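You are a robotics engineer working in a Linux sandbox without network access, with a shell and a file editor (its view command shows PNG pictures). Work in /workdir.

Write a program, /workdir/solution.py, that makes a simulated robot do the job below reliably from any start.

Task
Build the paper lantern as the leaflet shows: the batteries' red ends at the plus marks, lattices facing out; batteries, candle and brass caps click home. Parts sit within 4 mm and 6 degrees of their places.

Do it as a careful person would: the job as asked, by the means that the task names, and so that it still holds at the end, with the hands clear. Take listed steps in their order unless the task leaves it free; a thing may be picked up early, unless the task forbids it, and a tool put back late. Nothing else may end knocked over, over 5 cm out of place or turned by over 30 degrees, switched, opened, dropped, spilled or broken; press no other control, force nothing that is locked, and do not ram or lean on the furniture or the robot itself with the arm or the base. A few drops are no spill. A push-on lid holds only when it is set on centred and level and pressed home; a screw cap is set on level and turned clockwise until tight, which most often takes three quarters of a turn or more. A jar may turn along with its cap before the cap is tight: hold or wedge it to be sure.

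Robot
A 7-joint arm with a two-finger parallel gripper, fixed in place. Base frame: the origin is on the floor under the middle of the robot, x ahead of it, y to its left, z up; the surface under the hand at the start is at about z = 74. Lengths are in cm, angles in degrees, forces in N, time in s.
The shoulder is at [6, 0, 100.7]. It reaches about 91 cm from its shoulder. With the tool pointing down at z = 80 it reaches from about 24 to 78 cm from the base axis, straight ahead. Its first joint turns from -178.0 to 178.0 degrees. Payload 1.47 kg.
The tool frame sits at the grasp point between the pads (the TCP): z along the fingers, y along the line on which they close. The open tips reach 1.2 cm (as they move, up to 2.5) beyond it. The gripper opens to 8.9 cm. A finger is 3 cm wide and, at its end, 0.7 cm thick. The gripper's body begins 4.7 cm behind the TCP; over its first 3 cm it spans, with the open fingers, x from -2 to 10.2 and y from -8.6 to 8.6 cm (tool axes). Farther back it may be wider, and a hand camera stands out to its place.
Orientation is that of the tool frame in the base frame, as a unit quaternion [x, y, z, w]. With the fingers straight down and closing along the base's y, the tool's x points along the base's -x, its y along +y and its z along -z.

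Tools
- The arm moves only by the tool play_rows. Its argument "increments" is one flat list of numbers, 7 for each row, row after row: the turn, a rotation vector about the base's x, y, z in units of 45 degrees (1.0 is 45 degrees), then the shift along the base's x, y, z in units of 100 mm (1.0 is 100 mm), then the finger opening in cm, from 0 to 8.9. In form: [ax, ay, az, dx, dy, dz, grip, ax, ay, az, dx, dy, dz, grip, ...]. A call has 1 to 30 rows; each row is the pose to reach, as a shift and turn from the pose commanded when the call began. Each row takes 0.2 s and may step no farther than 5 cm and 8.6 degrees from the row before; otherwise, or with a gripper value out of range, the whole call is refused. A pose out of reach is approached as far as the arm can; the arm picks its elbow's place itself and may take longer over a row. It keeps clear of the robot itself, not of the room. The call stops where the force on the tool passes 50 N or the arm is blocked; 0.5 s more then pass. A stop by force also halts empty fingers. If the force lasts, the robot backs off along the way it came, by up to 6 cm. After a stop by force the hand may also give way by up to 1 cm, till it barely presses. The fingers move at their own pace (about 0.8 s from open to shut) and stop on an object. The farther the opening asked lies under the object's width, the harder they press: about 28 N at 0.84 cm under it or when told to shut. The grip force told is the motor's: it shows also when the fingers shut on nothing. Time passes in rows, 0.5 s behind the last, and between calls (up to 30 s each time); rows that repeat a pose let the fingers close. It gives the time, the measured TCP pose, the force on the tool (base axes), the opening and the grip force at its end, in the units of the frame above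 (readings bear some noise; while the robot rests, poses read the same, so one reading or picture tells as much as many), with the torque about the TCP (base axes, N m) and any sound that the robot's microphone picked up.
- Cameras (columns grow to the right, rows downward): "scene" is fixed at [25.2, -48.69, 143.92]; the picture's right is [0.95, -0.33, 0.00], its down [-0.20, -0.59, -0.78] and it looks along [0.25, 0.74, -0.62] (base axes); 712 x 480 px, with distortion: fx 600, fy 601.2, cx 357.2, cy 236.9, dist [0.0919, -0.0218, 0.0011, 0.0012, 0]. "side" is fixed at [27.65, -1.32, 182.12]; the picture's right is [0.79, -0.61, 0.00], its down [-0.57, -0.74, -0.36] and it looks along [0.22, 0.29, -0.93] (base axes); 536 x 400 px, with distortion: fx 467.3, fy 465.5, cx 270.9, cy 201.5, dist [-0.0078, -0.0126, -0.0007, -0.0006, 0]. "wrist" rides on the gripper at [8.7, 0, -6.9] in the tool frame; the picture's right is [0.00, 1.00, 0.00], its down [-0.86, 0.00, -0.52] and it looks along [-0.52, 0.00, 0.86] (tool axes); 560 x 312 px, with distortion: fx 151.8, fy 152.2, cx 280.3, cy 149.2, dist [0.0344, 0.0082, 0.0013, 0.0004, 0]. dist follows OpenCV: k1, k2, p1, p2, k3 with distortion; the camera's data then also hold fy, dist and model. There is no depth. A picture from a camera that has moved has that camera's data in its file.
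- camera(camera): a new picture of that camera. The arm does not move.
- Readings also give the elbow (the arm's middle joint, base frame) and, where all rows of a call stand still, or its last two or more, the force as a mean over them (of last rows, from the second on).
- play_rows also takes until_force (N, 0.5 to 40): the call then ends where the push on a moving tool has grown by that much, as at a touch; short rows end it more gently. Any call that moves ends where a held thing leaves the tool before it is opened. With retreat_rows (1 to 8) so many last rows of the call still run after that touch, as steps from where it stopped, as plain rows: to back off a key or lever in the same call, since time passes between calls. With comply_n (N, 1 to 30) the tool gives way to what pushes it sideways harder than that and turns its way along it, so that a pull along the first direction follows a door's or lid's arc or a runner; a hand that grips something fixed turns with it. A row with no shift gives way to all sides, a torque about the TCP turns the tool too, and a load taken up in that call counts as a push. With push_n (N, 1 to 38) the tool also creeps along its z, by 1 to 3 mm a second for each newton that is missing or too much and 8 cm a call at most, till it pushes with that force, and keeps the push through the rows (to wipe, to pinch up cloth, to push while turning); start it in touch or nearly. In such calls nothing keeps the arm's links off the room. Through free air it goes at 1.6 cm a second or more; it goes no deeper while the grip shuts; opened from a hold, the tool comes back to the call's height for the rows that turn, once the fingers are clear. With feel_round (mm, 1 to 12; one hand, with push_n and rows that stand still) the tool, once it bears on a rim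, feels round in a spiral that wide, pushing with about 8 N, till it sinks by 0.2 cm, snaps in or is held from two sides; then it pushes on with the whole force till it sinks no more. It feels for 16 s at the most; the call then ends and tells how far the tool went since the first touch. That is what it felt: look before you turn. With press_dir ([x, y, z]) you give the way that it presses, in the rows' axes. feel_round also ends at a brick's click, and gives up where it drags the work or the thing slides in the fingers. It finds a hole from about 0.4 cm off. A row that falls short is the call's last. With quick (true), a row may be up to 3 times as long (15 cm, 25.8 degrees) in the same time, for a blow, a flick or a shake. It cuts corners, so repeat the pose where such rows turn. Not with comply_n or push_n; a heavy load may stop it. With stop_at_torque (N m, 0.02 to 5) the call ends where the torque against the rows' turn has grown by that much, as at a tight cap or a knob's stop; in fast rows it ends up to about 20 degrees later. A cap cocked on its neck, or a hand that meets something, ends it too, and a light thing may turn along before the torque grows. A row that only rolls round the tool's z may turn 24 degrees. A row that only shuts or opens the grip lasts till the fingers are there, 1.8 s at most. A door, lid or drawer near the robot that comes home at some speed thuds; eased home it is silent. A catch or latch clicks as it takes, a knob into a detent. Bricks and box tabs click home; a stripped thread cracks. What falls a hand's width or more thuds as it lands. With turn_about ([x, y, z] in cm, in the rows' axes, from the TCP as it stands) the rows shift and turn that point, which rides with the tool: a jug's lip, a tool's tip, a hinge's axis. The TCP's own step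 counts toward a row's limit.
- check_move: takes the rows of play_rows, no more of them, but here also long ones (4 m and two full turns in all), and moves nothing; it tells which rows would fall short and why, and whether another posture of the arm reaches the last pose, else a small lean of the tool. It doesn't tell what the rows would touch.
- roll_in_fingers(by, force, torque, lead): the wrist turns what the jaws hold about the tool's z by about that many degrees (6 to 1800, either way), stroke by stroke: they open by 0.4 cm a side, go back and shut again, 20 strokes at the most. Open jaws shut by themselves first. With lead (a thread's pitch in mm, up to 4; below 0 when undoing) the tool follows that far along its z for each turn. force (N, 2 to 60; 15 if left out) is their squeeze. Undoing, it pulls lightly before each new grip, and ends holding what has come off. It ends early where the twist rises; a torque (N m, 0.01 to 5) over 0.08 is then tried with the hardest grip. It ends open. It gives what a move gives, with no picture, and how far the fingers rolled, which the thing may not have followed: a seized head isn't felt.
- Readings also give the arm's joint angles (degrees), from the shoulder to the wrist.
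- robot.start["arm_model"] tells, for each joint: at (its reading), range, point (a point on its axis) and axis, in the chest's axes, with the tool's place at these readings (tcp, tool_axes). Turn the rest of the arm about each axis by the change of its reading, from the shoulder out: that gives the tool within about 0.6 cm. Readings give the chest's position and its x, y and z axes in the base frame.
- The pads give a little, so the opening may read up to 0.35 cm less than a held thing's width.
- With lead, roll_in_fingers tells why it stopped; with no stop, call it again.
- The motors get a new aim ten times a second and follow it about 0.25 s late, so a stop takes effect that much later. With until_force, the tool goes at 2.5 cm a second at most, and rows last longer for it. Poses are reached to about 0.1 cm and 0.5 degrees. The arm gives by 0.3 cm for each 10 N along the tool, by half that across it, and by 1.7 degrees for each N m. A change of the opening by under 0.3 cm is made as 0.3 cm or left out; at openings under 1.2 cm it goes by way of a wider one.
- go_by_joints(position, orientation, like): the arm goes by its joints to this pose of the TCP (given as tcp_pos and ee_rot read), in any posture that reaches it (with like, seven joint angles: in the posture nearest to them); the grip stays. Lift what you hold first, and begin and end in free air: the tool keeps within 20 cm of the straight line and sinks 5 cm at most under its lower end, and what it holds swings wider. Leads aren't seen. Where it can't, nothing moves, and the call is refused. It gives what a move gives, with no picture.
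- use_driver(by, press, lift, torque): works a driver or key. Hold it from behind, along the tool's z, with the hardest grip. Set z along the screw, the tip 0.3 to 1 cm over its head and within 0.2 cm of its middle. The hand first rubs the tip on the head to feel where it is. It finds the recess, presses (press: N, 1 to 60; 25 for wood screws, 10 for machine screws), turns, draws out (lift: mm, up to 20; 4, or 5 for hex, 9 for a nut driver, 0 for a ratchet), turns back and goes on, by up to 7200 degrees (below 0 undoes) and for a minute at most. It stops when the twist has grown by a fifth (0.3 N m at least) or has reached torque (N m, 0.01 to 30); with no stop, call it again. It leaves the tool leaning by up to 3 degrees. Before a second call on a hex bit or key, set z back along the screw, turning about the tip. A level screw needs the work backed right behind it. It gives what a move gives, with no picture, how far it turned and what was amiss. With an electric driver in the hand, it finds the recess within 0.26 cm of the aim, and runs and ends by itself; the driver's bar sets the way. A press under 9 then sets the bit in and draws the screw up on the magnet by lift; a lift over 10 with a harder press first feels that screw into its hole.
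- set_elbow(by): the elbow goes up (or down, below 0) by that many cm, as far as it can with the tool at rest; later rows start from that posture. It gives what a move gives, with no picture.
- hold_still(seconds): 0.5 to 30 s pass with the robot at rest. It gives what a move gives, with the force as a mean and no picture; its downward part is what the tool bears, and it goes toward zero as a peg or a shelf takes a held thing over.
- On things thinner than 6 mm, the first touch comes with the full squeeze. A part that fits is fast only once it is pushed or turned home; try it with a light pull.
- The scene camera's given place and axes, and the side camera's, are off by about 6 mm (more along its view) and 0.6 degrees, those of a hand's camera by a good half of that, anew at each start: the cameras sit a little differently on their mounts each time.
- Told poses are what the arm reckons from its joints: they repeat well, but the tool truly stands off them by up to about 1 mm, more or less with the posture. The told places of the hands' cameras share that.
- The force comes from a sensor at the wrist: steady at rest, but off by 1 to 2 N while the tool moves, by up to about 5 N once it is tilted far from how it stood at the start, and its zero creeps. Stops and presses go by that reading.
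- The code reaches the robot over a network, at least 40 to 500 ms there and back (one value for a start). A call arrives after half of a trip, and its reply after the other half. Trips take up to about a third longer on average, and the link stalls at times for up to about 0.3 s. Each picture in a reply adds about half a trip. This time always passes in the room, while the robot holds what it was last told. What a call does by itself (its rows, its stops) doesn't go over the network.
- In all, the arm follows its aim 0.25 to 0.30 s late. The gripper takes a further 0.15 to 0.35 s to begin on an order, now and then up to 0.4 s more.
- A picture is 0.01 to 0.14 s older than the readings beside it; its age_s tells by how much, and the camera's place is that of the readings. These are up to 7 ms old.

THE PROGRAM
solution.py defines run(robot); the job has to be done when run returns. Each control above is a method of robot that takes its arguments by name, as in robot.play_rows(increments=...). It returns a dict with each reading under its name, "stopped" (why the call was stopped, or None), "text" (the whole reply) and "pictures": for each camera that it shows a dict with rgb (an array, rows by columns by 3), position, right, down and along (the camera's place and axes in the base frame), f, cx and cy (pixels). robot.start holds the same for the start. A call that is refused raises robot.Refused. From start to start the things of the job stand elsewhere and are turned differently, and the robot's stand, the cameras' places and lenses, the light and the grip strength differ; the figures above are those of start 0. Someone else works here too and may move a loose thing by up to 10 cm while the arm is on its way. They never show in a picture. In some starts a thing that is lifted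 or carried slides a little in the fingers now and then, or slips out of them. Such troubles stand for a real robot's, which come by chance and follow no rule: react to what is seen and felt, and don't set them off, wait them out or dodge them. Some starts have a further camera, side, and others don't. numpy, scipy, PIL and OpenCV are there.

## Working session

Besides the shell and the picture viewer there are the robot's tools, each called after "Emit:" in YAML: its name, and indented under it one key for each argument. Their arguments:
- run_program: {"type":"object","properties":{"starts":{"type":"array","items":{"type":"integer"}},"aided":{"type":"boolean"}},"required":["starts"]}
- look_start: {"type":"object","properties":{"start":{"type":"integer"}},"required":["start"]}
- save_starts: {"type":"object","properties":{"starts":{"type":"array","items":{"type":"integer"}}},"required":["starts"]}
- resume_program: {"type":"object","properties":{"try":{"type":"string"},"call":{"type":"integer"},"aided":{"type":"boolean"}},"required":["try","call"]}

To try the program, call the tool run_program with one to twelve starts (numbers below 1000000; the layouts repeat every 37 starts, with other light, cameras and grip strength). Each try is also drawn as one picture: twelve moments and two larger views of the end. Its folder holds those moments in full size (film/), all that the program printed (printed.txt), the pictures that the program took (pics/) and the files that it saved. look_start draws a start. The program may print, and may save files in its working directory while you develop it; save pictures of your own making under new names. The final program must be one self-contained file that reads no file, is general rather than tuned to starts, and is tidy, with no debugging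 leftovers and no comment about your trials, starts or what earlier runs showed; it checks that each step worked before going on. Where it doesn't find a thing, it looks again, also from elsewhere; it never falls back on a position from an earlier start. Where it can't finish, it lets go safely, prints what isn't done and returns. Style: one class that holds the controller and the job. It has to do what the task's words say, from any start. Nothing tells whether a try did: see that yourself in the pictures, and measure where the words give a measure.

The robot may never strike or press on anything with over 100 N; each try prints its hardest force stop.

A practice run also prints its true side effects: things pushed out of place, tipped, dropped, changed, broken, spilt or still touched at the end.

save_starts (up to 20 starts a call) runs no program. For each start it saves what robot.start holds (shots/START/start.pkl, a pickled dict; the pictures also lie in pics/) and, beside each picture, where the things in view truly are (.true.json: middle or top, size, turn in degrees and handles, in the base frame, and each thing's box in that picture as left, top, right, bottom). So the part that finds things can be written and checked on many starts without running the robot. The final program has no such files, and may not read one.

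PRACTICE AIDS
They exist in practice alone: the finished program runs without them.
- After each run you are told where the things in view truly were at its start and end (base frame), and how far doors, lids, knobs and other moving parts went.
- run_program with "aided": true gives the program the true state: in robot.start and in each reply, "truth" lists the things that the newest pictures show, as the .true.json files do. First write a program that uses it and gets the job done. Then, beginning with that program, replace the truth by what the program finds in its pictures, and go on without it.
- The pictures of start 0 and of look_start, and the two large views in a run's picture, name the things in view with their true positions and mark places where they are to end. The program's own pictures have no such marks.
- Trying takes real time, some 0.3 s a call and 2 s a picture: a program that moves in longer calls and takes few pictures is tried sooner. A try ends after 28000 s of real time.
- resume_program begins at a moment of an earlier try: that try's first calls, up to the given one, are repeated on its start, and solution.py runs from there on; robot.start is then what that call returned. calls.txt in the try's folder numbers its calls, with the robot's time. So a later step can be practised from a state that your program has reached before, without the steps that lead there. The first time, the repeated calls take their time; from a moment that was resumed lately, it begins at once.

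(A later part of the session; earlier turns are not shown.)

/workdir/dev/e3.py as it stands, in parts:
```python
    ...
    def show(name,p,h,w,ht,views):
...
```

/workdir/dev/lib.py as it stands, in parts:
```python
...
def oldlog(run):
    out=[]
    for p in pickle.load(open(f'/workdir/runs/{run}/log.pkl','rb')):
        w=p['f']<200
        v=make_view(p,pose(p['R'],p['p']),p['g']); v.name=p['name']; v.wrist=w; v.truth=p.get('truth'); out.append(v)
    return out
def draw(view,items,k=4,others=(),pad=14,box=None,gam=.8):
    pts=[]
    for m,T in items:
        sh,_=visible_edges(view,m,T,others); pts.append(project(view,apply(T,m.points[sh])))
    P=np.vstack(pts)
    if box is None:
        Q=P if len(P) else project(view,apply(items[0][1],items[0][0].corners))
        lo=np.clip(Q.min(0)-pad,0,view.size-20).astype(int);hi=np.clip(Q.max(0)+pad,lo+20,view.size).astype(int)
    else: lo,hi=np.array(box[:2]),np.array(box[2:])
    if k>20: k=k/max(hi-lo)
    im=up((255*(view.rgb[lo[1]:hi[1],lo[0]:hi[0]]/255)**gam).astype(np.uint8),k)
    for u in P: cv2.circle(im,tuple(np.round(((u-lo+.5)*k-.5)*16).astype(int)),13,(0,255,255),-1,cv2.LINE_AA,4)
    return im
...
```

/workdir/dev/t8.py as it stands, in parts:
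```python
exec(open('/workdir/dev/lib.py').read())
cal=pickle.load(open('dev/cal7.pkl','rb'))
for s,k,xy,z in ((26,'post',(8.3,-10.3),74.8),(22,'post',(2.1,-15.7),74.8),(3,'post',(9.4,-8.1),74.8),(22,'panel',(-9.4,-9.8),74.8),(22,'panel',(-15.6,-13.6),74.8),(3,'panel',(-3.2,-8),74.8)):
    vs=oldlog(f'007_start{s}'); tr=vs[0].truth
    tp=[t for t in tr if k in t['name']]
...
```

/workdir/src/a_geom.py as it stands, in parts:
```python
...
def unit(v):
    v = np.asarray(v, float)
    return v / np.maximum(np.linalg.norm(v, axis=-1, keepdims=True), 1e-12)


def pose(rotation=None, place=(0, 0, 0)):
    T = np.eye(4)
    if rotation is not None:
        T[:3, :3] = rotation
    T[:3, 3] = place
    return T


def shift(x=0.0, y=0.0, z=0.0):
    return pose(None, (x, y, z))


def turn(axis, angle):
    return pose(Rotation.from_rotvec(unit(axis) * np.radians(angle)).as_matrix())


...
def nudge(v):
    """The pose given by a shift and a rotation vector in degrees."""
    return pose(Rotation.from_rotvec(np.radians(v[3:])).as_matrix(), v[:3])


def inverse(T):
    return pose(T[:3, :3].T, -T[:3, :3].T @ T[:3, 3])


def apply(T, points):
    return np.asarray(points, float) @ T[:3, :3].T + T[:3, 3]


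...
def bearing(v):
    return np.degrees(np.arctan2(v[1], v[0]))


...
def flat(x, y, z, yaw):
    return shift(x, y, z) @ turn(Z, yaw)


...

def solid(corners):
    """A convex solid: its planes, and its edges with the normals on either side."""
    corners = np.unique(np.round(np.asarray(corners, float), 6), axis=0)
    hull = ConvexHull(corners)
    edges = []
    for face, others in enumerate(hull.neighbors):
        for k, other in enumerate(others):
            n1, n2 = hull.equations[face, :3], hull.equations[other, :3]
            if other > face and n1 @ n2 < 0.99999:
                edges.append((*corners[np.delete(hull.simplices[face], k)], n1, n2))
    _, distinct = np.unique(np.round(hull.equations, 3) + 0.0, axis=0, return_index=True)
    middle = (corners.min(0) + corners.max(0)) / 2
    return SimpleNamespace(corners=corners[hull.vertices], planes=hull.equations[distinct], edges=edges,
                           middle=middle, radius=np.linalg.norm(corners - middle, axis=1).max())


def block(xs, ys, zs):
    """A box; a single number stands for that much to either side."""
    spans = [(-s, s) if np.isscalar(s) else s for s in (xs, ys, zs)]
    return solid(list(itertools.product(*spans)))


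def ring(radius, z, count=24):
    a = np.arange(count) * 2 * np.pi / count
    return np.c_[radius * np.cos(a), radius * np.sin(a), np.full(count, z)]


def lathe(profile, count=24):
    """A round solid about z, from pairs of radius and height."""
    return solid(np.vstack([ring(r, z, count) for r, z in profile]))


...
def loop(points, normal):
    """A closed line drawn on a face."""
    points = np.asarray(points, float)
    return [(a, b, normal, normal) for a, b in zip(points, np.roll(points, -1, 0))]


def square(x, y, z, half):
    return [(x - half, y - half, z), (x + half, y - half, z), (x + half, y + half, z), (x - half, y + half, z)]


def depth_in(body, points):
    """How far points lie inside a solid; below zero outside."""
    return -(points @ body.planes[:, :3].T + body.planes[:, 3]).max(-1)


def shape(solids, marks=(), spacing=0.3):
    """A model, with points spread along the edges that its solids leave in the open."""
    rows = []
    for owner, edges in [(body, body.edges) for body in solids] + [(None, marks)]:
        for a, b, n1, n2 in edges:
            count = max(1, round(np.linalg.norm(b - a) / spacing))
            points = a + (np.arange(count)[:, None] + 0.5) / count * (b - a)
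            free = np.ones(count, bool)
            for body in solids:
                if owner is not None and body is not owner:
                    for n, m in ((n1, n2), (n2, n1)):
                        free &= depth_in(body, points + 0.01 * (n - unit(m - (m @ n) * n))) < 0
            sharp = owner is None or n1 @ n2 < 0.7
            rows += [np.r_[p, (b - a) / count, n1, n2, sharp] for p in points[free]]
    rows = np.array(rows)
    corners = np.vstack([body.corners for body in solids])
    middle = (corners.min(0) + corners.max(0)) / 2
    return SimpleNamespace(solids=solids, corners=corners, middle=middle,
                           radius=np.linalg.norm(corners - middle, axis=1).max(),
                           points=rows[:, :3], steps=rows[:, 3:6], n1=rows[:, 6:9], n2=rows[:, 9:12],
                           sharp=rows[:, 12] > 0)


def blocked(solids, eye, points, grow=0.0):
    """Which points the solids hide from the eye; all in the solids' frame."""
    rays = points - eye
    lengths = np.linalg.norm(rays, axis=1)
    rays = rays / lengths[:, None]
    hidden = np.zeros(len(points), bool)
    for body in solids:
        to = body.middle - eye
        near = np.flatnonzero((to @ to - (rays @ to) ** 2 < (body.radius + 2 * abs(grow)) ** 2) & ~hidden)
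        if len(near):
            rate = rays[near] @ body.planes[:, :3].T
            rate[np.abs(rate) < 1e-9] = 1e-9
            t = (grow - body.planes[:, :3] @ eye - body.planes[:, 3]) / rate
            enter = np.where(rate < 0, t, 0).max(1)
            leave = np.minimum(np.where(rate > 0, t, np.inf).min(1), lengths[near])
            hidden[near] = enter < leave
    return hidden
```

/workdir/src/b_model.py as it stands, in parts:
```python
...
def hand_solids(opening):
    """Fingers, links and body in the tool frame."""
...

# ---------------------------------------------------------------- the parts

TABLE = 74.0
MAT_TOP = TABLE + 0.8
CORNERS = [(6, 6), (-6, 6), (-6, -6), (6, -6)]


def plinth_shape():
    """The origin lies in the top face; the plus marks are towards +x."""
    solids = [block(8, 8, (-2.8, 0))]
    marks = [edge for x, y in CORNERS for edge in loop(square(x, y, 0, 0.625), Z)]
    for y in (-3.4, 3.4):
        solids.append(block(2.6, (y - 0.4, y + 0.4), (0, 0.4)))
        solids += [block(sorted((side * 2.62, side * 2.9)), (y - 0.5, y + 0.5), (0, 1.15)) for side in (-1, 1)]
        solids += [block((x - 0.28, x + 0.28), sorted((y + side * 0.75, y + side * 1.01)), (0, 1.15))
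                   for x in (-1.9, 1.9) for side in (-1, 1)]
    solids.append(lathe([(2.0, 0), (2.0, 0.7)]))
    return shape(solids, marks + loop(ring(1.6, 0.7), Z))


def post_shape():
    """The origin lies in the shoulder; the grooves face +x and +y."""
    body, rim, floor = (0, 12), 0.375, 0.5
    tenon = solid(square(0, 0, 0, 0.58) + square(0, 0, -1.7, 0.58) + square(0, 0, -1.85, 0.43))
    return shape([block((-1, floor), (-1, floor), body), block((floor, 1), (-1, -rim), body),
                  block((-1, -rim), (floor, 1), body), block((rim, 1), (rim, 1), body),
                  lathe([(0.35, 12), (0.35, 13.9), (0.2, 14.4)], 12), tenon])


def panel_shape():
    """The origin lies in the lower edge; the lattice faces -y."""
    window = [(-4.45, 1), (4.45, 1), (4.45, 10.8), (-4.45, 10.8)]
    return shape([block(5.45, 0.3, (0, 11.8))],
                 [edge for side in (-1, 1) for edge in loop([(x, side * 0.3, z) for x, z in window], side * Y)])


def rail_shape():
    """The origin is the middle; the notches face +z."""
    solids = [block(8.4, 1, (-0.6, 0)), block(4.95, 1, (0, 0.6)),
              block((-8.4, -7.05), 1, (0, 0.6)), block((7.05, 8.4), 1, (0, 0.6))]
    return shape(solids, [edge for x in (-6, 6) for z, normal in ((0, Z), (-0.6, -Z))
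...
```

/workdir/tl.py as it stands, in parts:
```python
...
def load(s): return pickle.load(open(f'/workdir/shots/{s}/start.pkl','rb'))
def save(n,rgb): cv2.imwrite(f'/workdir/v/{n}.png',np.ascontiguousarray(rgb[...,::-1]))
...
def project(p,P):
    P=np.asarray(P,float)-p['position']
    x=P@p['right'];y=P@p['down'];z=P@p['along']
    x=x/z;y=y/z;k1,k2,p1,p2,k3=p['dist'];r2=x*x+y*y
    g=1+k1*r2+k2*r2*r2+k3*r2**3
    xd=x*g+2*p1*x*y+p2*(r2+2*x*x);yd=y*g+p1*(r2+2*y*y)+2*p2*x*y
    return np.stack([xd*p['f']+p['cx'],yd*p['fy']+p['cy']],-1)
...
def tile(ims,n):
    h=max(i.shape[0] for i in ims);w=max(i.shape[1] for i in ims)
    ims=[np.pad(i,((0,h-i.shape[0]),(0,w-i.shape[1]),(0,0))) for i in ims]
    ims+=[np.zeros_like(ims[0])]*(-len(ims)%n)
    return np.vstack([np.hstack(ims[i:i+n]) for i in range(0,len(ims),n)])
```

```bash
cd /workdir; python - <<'E'
import re
a=open('src/a_geom.py').read()
i=a.index('def shape('); j=a.index('def blocked(')
a=a[:i]+'''def along_edge(a, b, spacing):
    count = max(1, round(np.linalg.norm(b - a) / spacing))
    return a + (np.arange(count)[:, None] + 0.5) / count * (b - a)


def skin_of(body, spacing=0.4):
    """Points on a solid's corners and edges."""
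    return np.vstack([body.corners] + [along_edge(a, b, spacing) for a, b, _, _ in body.edges])


def shape(solids, marks=(), plain=(), spacing=0.3, **traits):
    """A model, with points spread along the edges that its solids leave in the open.

    marks are further edges; plain solids take up room but have no edges worth looking for.
    """
    rows = []
    for owner, edges in [(body, body.edges) for body in solids] + [(None, marks)]:
        for a, b, n1, n2 in edges:
            points = along_edge(a, b, spacing)
            free = np.ones(len(points), bool)
            for body in solids:
                if owner is not None and body is not owner:
                    for n, m in ((n1, n2), (n2, n1)):
                        free &= depth_in(body, points + 0.01 * (n - unit(m - (m @ n) * n))) < 0
            sharp = owner is None or n1 @ n2 < 0.7
            rows += [np.r_[p, (b - a) / len(points), n1, n2, sharp] for p in points[free]]
    rows = np.array(rows)
    solids = [*solids, *plain]
    corners = np.vstack([body.corners for body in solids])
    middle = (corners.min(0) + corners.max(0)) / 2
    return SimpleNamespace(solids=solids, corners=corners, middle=middle,
                           radius=np.linalg.norm(corners - middle, axis=1).max(),
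                           points=rows[:, :3], steps=rows[:, 3:6], n1=rows[:, 6:9], n2=rows[:, 9:12],
                           sharp=rows[:, 12] > 0, **traits)


'''+a[j:]
a=a.replace('''    return SimpleNamespace(corners=corners[hull.vertices], planes=hull.equations[distinct], edges=edges,
                           middle=middle, radius=np.linalg.norm(corners - middle, axis=1).max())
''','''    corners = corners[hull.vertices]
    return SimpleNamespace(corners=corners, planes=hull.equations[distinct], edges=edges, middle=middle,
                           radius=np.linalg.norm(corners - middle, axis=1).max(),
                           skin=np.vstack([corners] + [along_edge(a, b, 0.5) for a, b, _, _ in edges]))
''')
i=a.index('def along_edge('); j=a.index('def shape(')
a=a[:i]+a[j:]
a=a.replace('def solid(corners):','''def along_edge(a, b, spacing):
    count = max(1, round(np.linalg.norm(b - a) / spacing))
    return a + (np.arange(count)[:, None] + 0.5) / count * (b - a)


def solid(corners):''').replace('"""A convex solid: its planes, and its edges with the normals on either side."""','"""A convex solid: its planes, its edges with the normals on either side, and points on them."""')
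open('src/a_geom.py','w').write(a)

b=open('src/b_model.py').read()
b=b[:b.index('# ---------------------------------------------------------------- the parts')]+'''# ---------------------------------------------------------------- the parts
#
# Traits of a model:
#   colours: (material, points) that tell it from other things and from itself turned round
#   plan:    (material, x span, y span, weight), how it looks from above at the height plan_z
#   lies:    the ways in which it rests on level ground under that plan

TABLE = 74.0
MAT_TOP = TABLE + 0.8
CORNERS = [(6, 6), (-6, 6), (-6, -6), (6, -6)]


def spots(xs, ys, zs):
    return np.array(list(itertools.product(xs, ys, zs)), float)


def framed(material, x, y, rim):
    """The plan of a rectangle of some material with none of it round about."""
    return [(material, (-x, x), (-y, y), 1)] + [
        (material, *spans, -0.25) for side in (-1, 1)
        for spans in ((sorted((side * (x + rim), side * (x + 2 * rim))), (-y, y)),
                      ((-x, x), sorted((side * (y + rim), side * (y + 2 * rim)))))]


def turned(lies, step):
    return [turn(Z, yaw) @ T for T in lies for yaw in range(0, 360, step)]


def mat_shape(name, holders, colours):
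    """The origin lies in the top face; the holders are towards +y."""
    return shape([block(14.4, 16.4, (-0.8, 0))], plain=holders, spacing=1.0, name=name, colours=colours,
                 plan=framed("pale", 14, 16, 1.2), plan_z=0.8, lies=turned([shift(z=0.8)], 90))


def post_mat_shape():
    holders = [block((x - 1.3, x + 1.3), (4.9, 7.5), (0, 2)) for x in POST_ROW]
    cradles = [block((7.4, 12.6), (y - 0.4, y + 0.4), (0, 0.4)) for y in (-8.5, -13.5)]
    clips = [block((x - 0.3, x + 0.3), (y + side - 0.15, y + side + 0.15), (0, 1.15))
             for x in (8.1, 11.9) for y in (-8.5, -13.5) for side in (-0.88, 0.88)]
    return mat_shape("mat of the posts", holders + cradles + clips, [("timber", spots(POST_ROW, [6.2], [4, 7, 10]))])


def panel_mat_shape():
    racks = [block((x - 6.2, x + 6.2), (y - 0.9, y + 0.9), (0, 1.4)) for x in (-7.2, 7.2) for y in (0.5, 7.5)]
    return mat_shape("mat of the panels", racks, [("red", spots([4.5, 7.2, 9.9], [0.5, 7.5], [4, 8]))])


def leaflet_shape():
    """The origin lies in the lower edge; the board leans back towards +y."""
    board = solid([(x, y + back, z) for x in (-20.5, 20.5) for y, z in ((0, 0), (14.5, 25.1)) for back in (0, 0.3)])
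    plan = [("pale", (-20, 20), (0.5, 9), 1), ("pale", (-20, 20), (-3, -0.5), -0.6),
            ("pale", (-25, -22), (-1, 1), -0.2), ("pale", (22, 25), (-1, 1), -0.2)]
    return shape([board], spacing=1.5, name="leaflet", colours=[("pale", spots([-19.8, 0, 19.8], [0.4], [0.7]))],
                 plan=plan, plan_z=0, lies=[np.eye(4)])


def plinth_shape():
    """The origin lies in the top face; the plus marks are towards +x."""
    solids = [block(8, 8, (-2.8, 0)), lathe([(2.0, 0), (2.0, 0.7)])]
    marks = [edge for x, y in CORNERS for edge in loop(square(x, y, 0, 0.625), Z)] + loop(ring(1.6, 0.7), Z)
    for y in (-3.4, 3.4):
        solids.append(block(2.6, (y - 0.4, y + 0.4), (0, 0.4)))
        solids += [block(sorted((side * 2.62, side * 2.9)), (y - 0.5, y + 0.5), (0, 1.15)) for side in (-1, 1)]
        solids += [block((x - 0.28, x + 0.28), sorted((y + side * 0.75, y + side * 1.01)), (0, 1.15))
                   for x in (-1.9, 1.9) for side in (-1, 1)]
    colours = [("wood", spots([-5, 5], [-1, 1], [0])), ("wood", spots([-2, 2], [-6, 6], [0])),
               ("pink", spots([3.3, 3.7], [-3.4, 3.4], [0.1]))]
    return shape(solids, marks, name="plinth", colours=colours, plan=framed("wood", 7.5, 7.5, 1.5), plan_z=2.8,
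                 lies=turned([shift(z=2.8)], 90))


def post_shape():
    """The origin lies in the shoulder; the grooves face +x and +y."""
    body, rim, floor = (0, 12), 0.375, 0.5
    tenon = solid(square(0, 0, 0, 0.58) + square(0, 0, -1.7, 0.58) + square(0, 0, -1.85, 0.43))
    solids = [block((-1, floor), (-1, floor), body), block((floor, 1), (-1, -rim), body),
              block((-1, -rim), (floor, 1), body), block((rim, 1), (rim, 1), body),
              lathe([(0.35, 12), (0.35, 13.9), (0.2, 14.4)], 12), tenon]
    lies = [shift(-5.1, 0, 1) @ turn(Y, 90) @ turn(Z, roll) for roll in range(0, 360, 90)]
    return shape(solids, name="post", plan=framed("wood", 6.5, 0.8, 0.7), plan_z=1.5, lies=turned(lies, 180),
                 colours=[("timber", spots([0], [0], [2, 4, 6, 8, 10])), ("brass", spots([0], [0], [13.2, 13.8]))])


def panel_shape(name, paper):
    """The origin lies in the lower edge; the lattice faces -y."""
    window = [(-4.45, 1), (4.45, 1), (4.45, 10.8), (-4.45, 10.8)]
    marks = [edge for side in (-1, 1) for edge in loop([(x, side * 0.3, z) for x, z in window], side * Y)]
    lies = [shift(z=0.3) @ turn(X, side) @ shift(z=-5.9) for side in (-90, 90)]
    plan = [(paper, (-4, 4), (-4.5, 4.5), 0.5), ("wood", (-5.4, 5.4), (5, 5.8), 0.25),
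            ("wood", (-5.4, 5.4), (-5.8, -5), 0.25)]
    return shape([block(5.45, 0.3, (0, 11.8))], marks, name=name, plan=plan, plan_z=0.6, lies=turned(lies, 180),
                 colours=[("timber", spots([-4, -2, 0, 2, 4], [0], [11.4]))])


def rail_shape():
    """The origin is the middle; the notches face +z."""
    solids = [block(8.4, 1, (-0.6, 0)), block(4.95, 1, (0, 0.6)),
              block((-8.4, -7.05), 1, (0, 0.6)), block((7.05, 8.4), 1, (0, 0.6))]
    marks = [edge for x in (-6, 6) for z, normal in ((0, Z), (-0.6, -Z)) for edge in loop(square(x, 0, z, 0.43), normal)]
    lies = [shift(z=0.6 + 0.4 * abs(np.sin(np.radians(roll)))) @ turn(X, roll) for roll in range(0, 360, 30)]
    return shape(solids, marks, name="rail", colours=[("wood", spots([-7.7, -4, -2, 0, 2, 4, 7.7], [0], [0]))],
                 plan=framed("wood", 8, 0.7, 0.8), plan_z=1.2, lies=lies)


def roof_shape():
    """The origin lies in the plug's lower face."""
    def outline(z):
        return [(a * p, b * q, z) for p, q in ((5.6, 4.0), (4.0, 5.6)) for a in (-1, 1) for b in (-1, 1)]
    solids = [solid(square(0, 0, 0, 4.7) + square(0, 0, 0.2, 4.9) + square(0, 0, 0.6, 4.9)),
              solid(outline(0.6) + outline(0.9) + square(0, 0, 2.2, 0.9)),
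              lathe([(0.88, 2.2), (0.88, 4.2), (0.5, 4.6)], 16)]
    return shape(solids, name="roof", plan=framed("dark", 5, 5, 1), plan_z=1, lies=[np.eye(4)],
                 colours=[("dark", spots([-3.5, 3.5], [-3.5, 3.5], [1.2])), ("brass", spots([0], [0], [3.2]))])


def battery_shape():
    """The origin is the middle; the red end is towards +z."""
    plan = [("red", (1.1, 2.2), (-0.4, 0.4), 0.6), ("dark", (-2.2, 0.5), (-0.4, 0.4), 0.4)]
    return shape([lathe([(0.7, -2.5), (0.7, 2.4)], 20)], spacing=0.2, name="battery", plan=plan, plan_z=0.7,
                 colours=[("red", spots([0], [0], [1.5, 1.9])), ("dark", spots([0], [0], [-1.8, -0.8, 0]))],
                 lies=[shift(z=0.7) @ turn(Y, 90)])


def candle_shape():
    """The origin lies in the base."""
    solids = [lathe([(1.5, 0), (1.5, 4.25)]), lathe([(0.3, 4.25), (0.44, 4.9), (0.3, 5.7), (0.1, 6.2)], 10)]
    return shape(solids, name="candle", plan=[("cream", (-1.6, 1.6), (-1.2, 1.2), 1)], plan_z=2,
                 colours=[("cream", spots([-0.7, 0.7], [-0.7, 0.7], [1, 2.5])), ("flame", spots([0], [0], [5.1, 5.5]))],
                 lies=[np.eye(4)] + turned([shift(-2.1, 0, 1.5) @ turn(Y, 90)], 45))


def cap_shape():
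    """The origin lies in the open end."""
    return shape([lathe([(0.82, 0), (0.82, 1.2), (0.65, 1.55), (0.3, 1.8)], 20)], spacing=0.15, name="cap",
                 plan=[("brass", (-0.5, 0.5), (-0.5, 0.5), 1)], plan_z=0.85,
                 colours=[("brass", spots([-0.3, 0.3], [-0.3, 0.3], [0.5, 1.1]))],
                 lies=[np.eye(4)] + turned([shift(-0.85, 0, 0.82) @ turn(Y, 90)], 45))


POST_ROW = (-9.5, -3, 3.5, 10)
POST_MAT, PANEL_MAT, LEAFLET = post_mat_shape(), panel_mat_shape(), leaflet_shape()
PLINTH, POST, RAIL, ROOF = plinth_shape(), post_shape(), rail_shape(), roof_shape()
CREAM_PANEL, RED_PANEL = panel_shape("cream panel", "cream"), panel_shape("red panel", "red")
BATTERY, CANDLE, CAP = battery_shape(), candle_shape(), cap_shape()
RACKED = {
    "mat of the posts": [(POST, shift(x, 6.2, 2)) for x in POST_ROW],
    "mat of the panels": [(model, shift(x, y)) for model, x in ((CREAM_PANEL, -7.2), (RED_PANEL, 7.2))
                          for y in (0.5, 7.5)]}
'''
open('src/b_model.py','w').write(b)
E
cat > src/c_fit.py <<'E'


# ---------------------------------------------------------------- pictures

def ramp(value, none, full):
    return np.clip((value - none) / (full - none), 0, 1)


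def materials(rgb):
    """How much each pixel looks like each material, whatever the light and the camera's cast."""
    log = np.log(cv2.GaussianBlur(rgb, (0, 0), 0.7) + 8)
    red, yellow, light = log[..., 0] - log[..., 1], log[..., 1] - log[..., 2], log.mean(2)
    upper = np.s_[:len(rgb) * 55 // 100:2, ::2]
    bright, tint = light[upper] > np.percentile(light[upper], 90) - 0.6, (red + yellow)[upper]
    grey, board = bright & (tint < 0.62), bright & (tint > 0.8)
    white = [np.clip(np.median(c[upper][grey]), usual - 0.05, usual + 0.05) if grey.sum() > 300 else usual
             for c, usual in ((red, 0.18), (yellow, 0.23))]
    red, yellow = red - white[0], yellow - white[1]
    light = light - np.median(light[upper][board if board.sum() > 300 else bright])
    tint, woody = red + yellow, red - 0.75 * yellow - 0.06 * light
    return dict(
        pale=ramp(tint, 0.38, 0.22) * ramp(light, -0.3, -0.1),
        table=ramp(tint, 0.3, 0.4) * ramp(woody, 0.1, 0.06) * ramp(light, -0.6, -0.4),
        wood=ramp(woody, 0.05, 0.1) * ramp(woody, 0.5, 0.4) * ramp(red, 0.1, 0.2),
        timber=ramp(red, 0.1, 0.25) * ramp(light, 0.1, -0.2),
        red=ramp(red - yellow, 0.3, 0.5), pink=ramp(red - yellow, 0.22, 0.45),
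        dark=ramp(tint, 0.15, 0) * ramp(light, 0, -0.2),
        brass=ramp(yellow - red, 0.2, 0.4), flame=ramp(yellow - red, 0.08, 0.2) * ramp(yellow, 0.15, 0.3),
        cream=ramp(yellow, 0.02, 0.06) * ramp(yellow, 0.26, 0.18) * ramp(red, 0.15, 0.09) * ramp(light, 0, 0.3))


def make_view(picture, tool, opening):
    """A picture of the hand's camera, with all that is needed to measure in it."""
    axes = np.c_[picture["right"], picture["down"], picture["along"]]
    rgb = np.asarray(picture["rgb"])[..., :3].astype(np.float32)
    return SimpleNamespace(
        rgb=rgb, smooth=cv2.GaussianBlur(rgb, (0, 0), 0.5), materials=materials(rgb), tool=tool, opening=opening,
        told=pose(Rotation.from_matrix(axes).as_matrix(), picture["position"]), fix=np.eye(4),
        focal=np.array([picture["f"], picture.get("fy", picture["f"])], float),
        centre=np.array([picture["cx"], picture["cy"]], float),
        dist=np.array(picture.get("dist", np.zeros(5)), float), size=np.array(rgb.shape[1::-1]))


def camera_of(view):
    return view.told @ view.fix


def to_pixels(view, local):
    """Pixels of points given in the camera's frame; points out of sight go far outside."""
    depth = np.maximum(local[..., 2], 1e-3)
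    x, y = local[..., 0] / depth, local[..., 1] / depth
    k1, k2, p1, p2, k3 = view.dist
    r2 = x * x + y * y
    limit = 1.5 * ((view.size / 2 / view.focal) ** 2).sum()
    near = np.minimum(r2, limit)
    gain = 1 + near * (k1 + near * (k2 + near * k3))
    inside = r2 < limit
    u = x * gain + inside * (2 * p1 * x * y + p2 * (r2 + 2 * x * x))
    v = y * gain + inside * (p1 * (r2 + 2 * y * y) + 2 * p2 * x * y)
    return np.clip(np.stack([u, v], -1) * view.focal + view.centre, -3000, 3000)


def project(view, points):
    return to_pixels(view, apply(inverse(camera_of(view)), points))


def in_frame(view, pixels, margin=2):
    return ((pixels > margin) & (pixels < view.size - 1 - margin)).all(-1)


def sample(image, pixels):
    grid = np.ascontiguousarray(pixels, np.float32)
    table = grid.reshape(-1, grid.shape[-2], 2)
    values = cv2.remap(image, table, None, cv2.INTER_LINEAR, borderMode=cv2.BORDER_REPLICATE)
    return values.reshape(grid.shape[:-1] + image.shape[2:])


def hidden_from(eye, points, screens):
    """Which points lie behind any of the screens, given as (solids, pose)."""
    hidden = np.zeros(len(points), bool)
    ends = points + 0.25 * unit(eye - points)
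    for solids, T in screens:
        back = inverse(T)
        hidden |= blocked(solids, apply(back, eye), apply(back, ends), 0.06)
    return hidden


def screens_for(view, model, T, others):
    """The hand and those of the other things that may stand between the camera and a model."""
    eye = camera_of(view)[:3, 3]
    to = apply(T, model.middle) - eye
    screens = [(hand_solids(view.opening), view.tool)]
    for other in others:
        at = apply(other.pose, other.model.middle) - eye
        share = np.clip(at @ to / (to @ to), 0, 1)
        if np.linalg.norm(at - share * to) < other.model.radius + model.radius:
            screens.append((other.model.solids, other.pose))
    return screens


def visible_edges(view, model, T, others=()):
    """The numbers of the model's edge points that the view should show."""
    camera = camera_of(view)[:3, 3]
    eye = apply(inverse(T), camera)
    look = unit(eye - model.points)
    f1, f2 = (look * model.n1).sum(1), (look * model.n2).sum(1)
    shown = np.flatnonzero((f1 * f2 < 0) | (model.sharp & (f1 > 0.08) & (f2 > 0.08)))
    shown = shown[in_frame(view, project(view, apply(T, model.points[shown])), 4)]
    if len(shown):
        shown = shown[~blocked(model.solids, eye, model.points[shown] + 0.05 * look[shown], -0.01)]
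        shown = shown[~hidden_from(camera, apply(T, model.points[shown]), screens_for(view, model, T, others))]
    return shown


CONTRAST = np.array([[0.3, 0.5, 0.2], [0.9, -0.9, 0], [0.3, 0.4, -0.7]], np.float32).T


def edge_search(view, pixels, along, reach):
    """Offsets across each expected edge to the likeliest real edge, and that edge's strength."""
    across = along[:, ::-1] * (1, -1)
    offsets = np.arange(-np.ceil(reach) - 1, np.ceil(reach) + 1.01, 0.5)
    line = pixels[:, None] + offsets[None, :, None] * across[:, None]
    profile = sum(sample(view.smooth, line + k * along[:, None]) for k in (-1, 0, 1)) / 3
    profile = (12 * np.sqrt(profile + 15)) @ CONTRAST
    slope = np.linalg.norm(profile[:, 2:] - profile[:, :-2], axis=2)
    before, at, after = slope[:, :-2], slope[:, 1:-1], slope[:, 2:]
    offsets = offsets[2:-2]
    merit = ((at >= before) & (at > after)) * at / (at + 4) * np.exp(-0.5 * (offsets / (0.7 * reach)) ** 2)
    rows, best = np.arange(len(pixels)), merit.argmax(1)
    before, at, after = before[rows, best], at[rows, best], after[rows, best]
    fine = 0.25 * (before - after) / np.minimum(before - 2 * at + after, -1e-6)
    return offsets[best] + np.clip(fine, -0.25, 0.25), np.where(merit[rows, best] > 0, at, 0), across


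def edge_terms(view, model, T, shown, pivot, reach):
    """Per edge point: its miss in pixels, its length, its clearness and how part and camera move it."""
    to_camera = inverse(camera_of(view))
    world = apply(T, model.points[shown])
    local = apply(to_camera, world)
    around = to_pixels(view, local[:, None] + 0.01 * np.eye(4, 3))
    pixels, lens = around[:, 3], (around[:, :3] - around[:, 3:]) / 0.01
    step = np.einsum("nji,nj->ni", lens, model.steps[shown] @ (to_camera @ T)[:3, :3].T)
    miss, strength, across = edge_search(view, pixels, unit(step), reach)
    pull = np.einsum("ni,nji->nj", across, lens)
    own = pull @ (to_camera @ pivot)[:3, :3]
    slopes = np.c_[own, np.radians(np.cross(apply(inverse(pivot), world), own)),
                   -pull, -np.radians(np.cross(local, pull))]
    return miss, np.minimum(np.linalg.norm(step, axis=1), 5), strength ** 2 / (strength ** 2 + 9), slopes


def fit(model, T, views, spread, others=(), reaches=(6, 4, 3, 2, 1.5, 1.5), pivot=None, camera_spread=None):
    """Moves a model until its edges lie on those in the views.

    spread says how far the pose may be off along and about the axes of the pivot.
    With camera_spread, the correction of the views' common camera is found too.
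    """
    free = 6 if camera_spread is None else 12
    prior = np.diag(1 / np.r_[spread, camera_spread if free == 12 else []] ** 2)
    pivot = T if pivot is None else pivot
    on_pivot, total, chosen = inverse(pivot) @ T, np.zeros(free), None
    for count, reach in enumerate(reaches):
        if count % 3 == 0:
            chosen = [(view, shown) for view in views for shown in [visible_edges(view, model, T, others)] if len(shown)]
        if not chosen:
            return SimpleNamespace(model=model, pose=T, score=0.0, seen=0.0, error=np.asarray(spread, float))
        miss, length, clear, J = map(np.concatenate, zip(
            *(edge_terms(view, model, T, shown, pivot, reach) for view, shown in chosen)))
        J, change = J[:, :free], np.zeros(free)
        for _ in range(4):
            weight = length * clear / (1 + ((miss - J @ change) / (0.3 * reach)) ** 2) ** 2 / reach ** 2
            normal = J.T @ (weight[:, None] * J) + prior
            change = np.linalg.solve(normal, J.T @ (weight * miss) - prior @ total)
        total += change
        pivot = pivot @ nudge(change[:6])
        T = pivot @ on_pivot
        if free == 12:
            fix = views[0].fix @ nudge(change[6:])
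            for view in views:
                view.fix = fix
    agree = clear * np.exp(-0.5 * ((miss - J @ change) / 0.6) ** 2)
    return SimpleNamespace(model=model, pose=T, score=(length * agree).sum() / length.sum(), seen=length.sum(),
                           error=np.sqrt(np.diag(np.linalg.inv(normal)))[:6])


def colour_match(model, T, views, others=()):
    """How well the views show the model's colours at this pose, from 0 to 1."""
    points = apply(T, np.vstack([group for _, group in model.colours]))
    owner = np.repeat(np.arange(len(model.colours)), [len(group) for _, group in model.colours])
    total, weight = np.full(len(model.colours), 0.004), np.full(len(model.colours), 0.01)
    for view in views:
        eye, pixels = camera_of(view)[:3, 3], project(view, points)
        shown = in_frame(view, pixels) & ~hidden_from(eye, points, screens_for(view, model, T, others))
        trust = shown * (20 / np.linalg.norm(points - eye, axis=1)) ** 2
        for k, (material, _) in enumerate(model.colours):
            total[k] += trust[owner == k] @ sample(view.materials[material], pixels[owner == k])
            weight[k] += trust[owner == k].sum()
    return (total / weight).mean()
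E
cat > src/d_find.py <<'E'


# ---------------------------------------------------------------- finding things

MAP_SCALE = 3


def thing(model, T):
    return SimpleNamespace(model=model, pose=T)


def middle_of(item):
    return apply(item.pose, item.model.middle)


def is_mat(item):
    return item.model.name in RACKED


def ground_height(points, things):
    """The height of the table, mat or plinth under each point."""
    points = np.atleast_2d(points)
    height = np.full(len(points), TABLE)
    for item in things:
        if is_mat(item) or item.model is PLINTH:
            local = apply(inverse(item.pose), np.c_[points[:, :2], np.full(len(points), item.pose[2, 3] - 0.4)])
            height = np.where(depth_in(item.model.solids[0], local) > 0, np.maximum(height, item.pose[2, 3]), height)
    return height


def uncovered(view, others):
    """A mask of the pixels that show neither the hand nor a known thing other than a mat."""
    mask = np.ones(view.rgb.shape[:2], np.uint8)
    screens = [(hand_solids(view.opening), view.tool)] + [(o.model.solids, o.pose) for o in others if not is_mat(o)]
    for solids, T in screens:
        to_camera = inverse(camera_of(view)) @ T
        for body in solids:
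            local = apply(to_camera, body.skin)
            local = local[local[:, 2] > 0.5]
            if len(local) > 2:
                cv2.fillConvexPoly(mask, cv2.convexHull(np.round(to_pixels(view, local)).astype(np.int32)), 0)
    return cv2.erode(mask, np.ones((3, 3))).astype(np.float32)


def map_points(centre, half, height):
    steps = np.arange(-half, half, 1 / MAP_SCALE)
    x, y = np.meshgrid(centre[0] + steps, centre[1] + steps)
    return np.dstack([x, y, np.broadcast_to(height, x.shape)])


def overhead(views, points, names, others):
    """Maps of some materials at a grid of points, drawn from all views that show them."""
    maps = {name: np.full(points.shape[:2], 0.002, np.float32) for name in names}
    weight = np.full(points.shape[:2], 0.01, np.float32)
    for view in views:
        local = apply(inverse(camera_of(view)), points).astype(np.float32)
        pixels = to_pixels(view, local)
        trust = in_frame(view, pixels) * sample(uncovered(view, others), pixels) * 900 / (local ** 2).sum(2)
        weight += trust
        for name in names:
            maps[name] += trust * sample(view.materials[name], pixels)
    return {name: maps[name] / weight for name in names}


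def table_outline(views, centre, half):
    """The corners of the table top, as far as the views show it."""
    points = map_points(centre, half, TABLE)
    maps = overhead(views, points, ("table", "pale"), [])
    top = cv2.morphologyEx((maps["table"] + maps["pale"] > 0.6).astype(np.uint8), cv2.MORPH_OPEN, np.ones((4, 4)))
    count, labels, stats, _ = cv2.connectedComponentsWithStats(top)
    if count < 2:
        return None
    found = points[labels == 1 + stats[1:, cv2.CC_STAT_AREA].argmax()]
    return cv2.convexHull(found[:, :2].astype(np.float32))


def proposals(model, views, others, table, centre, half, count):
    """The places and turns on the table where the views look most like the model's plan."""
    points = map_points(centre, half, TABLE)
    if model.radius < 12 and model is not PLINTH:
        points[..., 2] = ground_height(points.reshape(-1, 3), others).reshape(points.shape[:2])
    points[..., 2] += model.plan_z
    maps = overhead(views, points, {material for material, *_ in model.plan}, others)
    on_table = np.zeros(points.shape[:2], np.uint8)
    cv2.fillConvexPoly(on_table, np.round((table - points[0, 0, :2]) * MAP_SCALE).astype(np.int32), 1)
    maps = {name: values * cv2.dilate(on_table, np.ones((7, 7))) for name, values in maps.items()}
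    size = max(np.hypot(np.abs(xs).max(), np.abs(ys).max()) for _, xs, ys, _ in model.plan)
    steps = np.arange(-np.ceil(size * MAP_SCALE), np.ceil(size * MAP_SCALE) + 1) / MAP_SCALE
    grid = np.dstack(np.meshgrid(steps, steps, 0))
    best, best_yaw = np.full(on_table.shape, -1.0), np.zeros(on_table.shape)
    whole = 360 if model in (BATTERY, LEAFLET) else 180
    for yaw in np.linspace(0, whole, int(whole * min(size, 10) / 50) + 1, endpoint=False):
        x, y, _ = apply(turn(Z, -yaw), grid).transpose(2, 0, 1)
        kernels = dict.fromkeys(maps, 0)
        for material, xs, ys, weight in model.plan:
            inside = (x >= xs[0]) & (x <= xs[1]) & (y >= ys[0]) & (y <= ys[1])
            kernels[material] = kernels[material] + weight * inside / inside.sum()
        score = sum(cv2.filter2D(maps[name], -1, kernels[name], borderType=cv2.BORDER_CONSTANT) for name in maps)
        best_yaw[score > best] = yaw
        best = np.maximum(best, score)
    found = []
    while len(found) < count and best.max() > 0.3:
        at = np.unravel_index(best.argmax(), best.shape)
        found.append(flat(*points[at][:2], points[at][2] - model.plan_z, best_yaw[at]))
        best[np.linalg.norm(points[..., :2] - points[at][:2], axis=2) < max(1.5, min(size / 2.5, 8))] = -1
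    return found


def judged(result, views, others):
    """Adds to a fit how well its colours agree, and its worth as a whole."""
    result.colour = colour_match(result.model, result.pose, views, others)
    result.worth = result.score * (0.25 + 0.75 * result.colour)
    return result


def fit_resting(model, T, yaw, views, others, reaches):
    """Fits a thing that rests on the ground, level or leaning on something."""
    pivot = flat(*apply(T, model.middle), yaw)
    level = model.radius > 11
    spread = (1, 1, 0.1, 0.3, 0.3, 5) if level else (0.7, 0.7, 0.4, 12, 8, 15)
    result = fit(model, T, views, spread, others, reaches, pivot)
    result.yaw = yaw
    return judged(result, views, others)


def identify(model, plan, views, others):
    """The best fit among all the ways in which the model may rest under a plan's pose."""
    yaw = bearing(plan[:3, 0])
    tried = [fit_resting(model, plan @ lie, yaw, views, others, (5, 3, 2)) for lie in model.lies]
    tried = sorted(tried, key=lambda r: -r.worth)[:3]
    return max((fit_resting(model, r.pose, yaw, views, others, (3, 2, 1.5, 1.5)) for r in tried), key=lambda r: r.worth)


def search(model, views, others, table, centre, half, wanted):
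    """Up to so many things of one model that the views show and that are not among the others."""
    found = []
    for plan in proposals(model, views, others, table, centre, half, wanted + 2):
        near = sorted(views, key=lambda view: -len(visible_edges(view, model, plan @ model.lies[0], others))
                      / np.linalg.norm(camera_of(view)[:3, 3] - plan[:3, 3]))[:3]
        found.append(identify(model, plan, near, others))
    chosen = []
    for result in sorted(found, key=lambda r: -r.worth):
        distinct = all(np.linalg.norm(middle_of(result) - middle_of(o)) > 1.2 for o in chosen + list(others)
                       if o.model is model)
        if distinct and result.score > 0.25 and result.colour > 0.4 and len(chosen) < wanted:
            chosen.append(result)
    return chosen
E
python - <<'E'
s=open('/workdir/dev/lib.py').read()
s=s.replace("sh,_=visible_edges(view,m,T,others)","sh=visible_edges(view,m,T,others)")
open('/workdir/dev/lib.py','w').write(s)
E
cat > dev/t9.py <<'E'
exec(open('/workdir/dev/lib.py').read())
import time
cal=pickle.load(open('dev/cal7.pkl','rb'))
ims=[]
for s in map(int,sys.argv[1:]):
    vs=oldlog(f'007_start{s}'); tr=vs[0].truth; t0=time.time()
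    sw=vs[:3]; C=(45,15); table=table_outline(sw,C,75); things=[]
    def rep(r): return f'{r.model.name[:9]} {np.round(middle_of(r),1)} {r.score:.2f}/{r.colour:.2f}'
    out=[]
    for m in (POST_MAT,PANEL_MAT,LEAFLET,PLINTH):
        for r in search(m,sw,things,table,C,65,1):
            things.append(r); out.append(rep(r)); things+=[thing(a,r.pose@b) for a,b in RACKED.get(m.name,[])]
    t1=time.time()
    for v in vs: v.fix=cal[s]
    use=sw+vs[3:5]+vs[8:]
    for m,n in ((ROOF,1),(RAIL,4),(CANDLE,1),(BATTERY,2),(CAP,4)):
        f=search(m,use,things,table,C,65,n); things+=f; out+=[rep(r) for r in f]
        if len(f)<n: out.append('MISSING '+m.name)
    print(s,round(t1-t0,1),round(time.time()-t1,1),'; '.join(out))
    for i in (1,3,9): ims.append(draw(vs[i],[(t.model,t.pose) for t in things],1.2,box=(40,0,520,220)))
save('t1',tile(ims,3))
E
python dev/t9.py 3 7 8 11
```

```text
Traceback (most recent call last):
  File "/workdir/dev/t9.py", line 11, in <module>
    for r in search(m,sw,things,table,C,65,1):
             ~~~~~~^^^^^^^^^^^^^^^^^^^^^^^^^^
  File "/workdir/src/d_find.py", line 137, in search
    for plan in proposals(model, views, others, table, centre, half, wanted + 2):
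                ~~~~~~~~~^^^^^^^^^^^^^^^^^^^^^^^^^^^^^^^^^^^^^^^^^^^^^^^^^^^^^^^
  File "/workdir/src/d_find.py", line 91, in proposals
    whole = 360 if model in (BATTERY, LEAFLET) else 180
                   ^^^^^^^^^^^^^^^^^^^^^^^^^^^
ValueError: operands could not be broadcast together with shapes (40,3) (8,3) 
```

```bash
cd /workdir; python - <<'E'
a=open('src/a_geom.py').read()
a=a.replace("def shape(solids, marks=(), plain=(), spacing=0.3, **traits):","def shape(name, solids, marks=(), plain=(), spacing=0.3, **traits):")
a=a.replace("return SimpleNamespace(solids=solids, corners=corners, middle=middle,","return SimpleNamespace(name=name, solids=solids, corners=corners, middle=middle,")
open('src/a_geom.py','w').write(a)
import re
b=open('src/b_model.py').read()
b=re.sub(r'return shape\((.*?), name=("?\w+"?)',lambda m:f'return shape({m.group(2)}, {m.group(1)}',b)
open('src/b_model.py','w').write(b)
E
grep -n "return shape" src/b_model.py; python dev/t9.py 3 7 8 11
```

```text
68:    return shape(name, [block(14.4, 16.4, (-0.8, 0))], plain=holders, spacing=1.0, colours=colours,
90:    return shape("leaflet", [board], spacing=1.5, colours=[("pale", spots([-19.8, 0, 19.8], [0.4], [0.7]))],
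105:    return shape("plinth", solids, marks, colours=colours, plan=framed("wood", 7.5, 7.5, 1.5), plan_z=2.8,
117:    return shape("post", solids, plan=framed("wood", 6.5, 0.8, 0.7), plan_z=1.5, lies=turned(lies, 180),
128:    return shape(name, [block(5.45, 0.3, (0, 11.8))], marks, plan=plan, plan_z=0.6, lies=turned(lies, 180),
138:    return shape("rail", solids, marks, colours=[("wood", spots([-7.7, -4, -2, 0, 2, 4, 7.7], [0], [0]))],
149:    return shape("roof", solids, plan=framed("dark", 5, 5, 1), plan_z=1, lies=[np.eye(4)],
156:    return shape("battery", [lathe([(0.7, -2.5), (0.7, 2.4)], 20)], spacing=0.2, plan=plan, plan_z=0.7,
164:    return shape("candle", solids, plan=[("cream", (-1.6, 1.6), (-1.2, 1.2), 1)], plan_z=2,
171:    return shape("cap", [lathe([(0.82, 0), (0.82, 1.2), (0.65, 1.55), (0.3, 1.8)], 20)], spacing=0.15,
3 2.3 3.3 mat of th [74.   5.9 75.3] 0.45/0.96; plinth [53.2 27.6 75.8] 0.37/0.94; roof [27.5 32.7 76.2] 0.43/0.64; rail [71.  10.3 75.9] 0.72/1.00; rail [67.2  7.2 75.8] 0.69/1.00; rail [60.1 -4.5 75.3] 0.68/1.00; rail [63.2  4.1 75. ] 0.55/1.00; candle [78.5 -3.  77.9] 0.45/0.75; battery [72.4 -6.  75.6] 0.60/0.97; battery [54.1 10.2 74.9] 0.45/0.81; cap [13.1 51.  75.3] 0.81/0.94; cap [ 8.  53.9 75. ] 0.71/0.96; cap [21.6 51.9 75.1] 0.63/0.92; cap [37.4 38.7 74.8] 0.56/0.92
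7 2.5 3.6 mat of th [59.8 18.6 75.3] 0.43/0.99; mat of th [14.8 63.8 74.9] 0.57/0.68; plinth [43.  41.5 75.7] 0.57/0.96; roof [20.  46.9 76.9] 0.78/1.00; rail [57.3 23.3 75.3] 0.80/1.00; rail [53.4 20.3 75.7] 0.75/0.98; rail [49.4 17.3 75.8] 0.72/0.99; rail [40.  20.3 75.4] 0.68/0.99; candle [65.8 11.  76.3] 0.66/0.87; battery [57.2  3.8 75.9] 0.86/0.88; battery [68.3  2.  74.5] 0.76/0.94; cap [-0.2 59.2 75.8] 0.88/0.98; cap [ 1.5 68.2 75.5] 0.79/0.98; cap [20.9 62.5 75.7] 0.72/0.91; cap [-1.5 55.2 74.8] 0.69/0.95
8 2.2 3.1 mat of th [ 42.2 -37.8  75.7] 0.68/0.96; mat of th [39.8 22.3 75.3] 0.55/0.71; leaflet [77.1 -1.8 86.4] 0.53/0.99; plinth [ 40.8 -11.3  76.1] 0.55/0.85; roof [33.1  7.6 76.9] 0.49/0.85; rail [ 37.8 -33.1  75.4] 0.79/1.00; rail [ 42.8 -32.8  75.2] 0.77/1.00; rail [ 32.8 -33.3  75.5] 0.75/1.00; rail [ 27.7 -26.2  75.4] 0.72/1.00; MISSING candle; battery [ 24.8 -39.8  75.1] 0.76/0.98; battery [ 21.5 -41.1  74.9] 0.43/0.50; cap [25.6 24.  75.8] 0.90/0.95; cap [25.1 28.8 75.8] 0.86/0.96; cap [37.4 26.7 75.9] 0.79/0.94; cap [42.7 36.1 75.8] 0.75/0.93
11 2.4 3.5 mat of th [ 45.9 -24.1  75.5] 0.55/0.91; mat of th [43.3 37.4 75.2] 0.49/0.60; plinth [49.7  4.2 75.9] 0.48/0.95; roof [34.1 23.  77. ] 0.77/0.98; rail [ 41.7 -19.3  75.3] 0.78/1.00; rail [ 46.7 -19.4  75.3] 0.78/1.00; rail [ 28.7 -22.1  74.8] 0.74/1.00; rail [ 36.7 -19.3  75.5] 0.70/1.00; candle [ 45.2 -37.   76.4] 0.71/0.86; battery [ 31.2 -10.1  75.6] 0.86/0.98; battery [ 37.4 -40.2  74.8] 0.69/1.00; cap [38.7 35.3 75.7] 0.86/0.99; cap [30.1 51.  75.8] 0.81/0.98; cap [44.4 53.2 74.7] 0.73/0.99; cap [44.6 51.8 75.7] 0.63/0.81
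```

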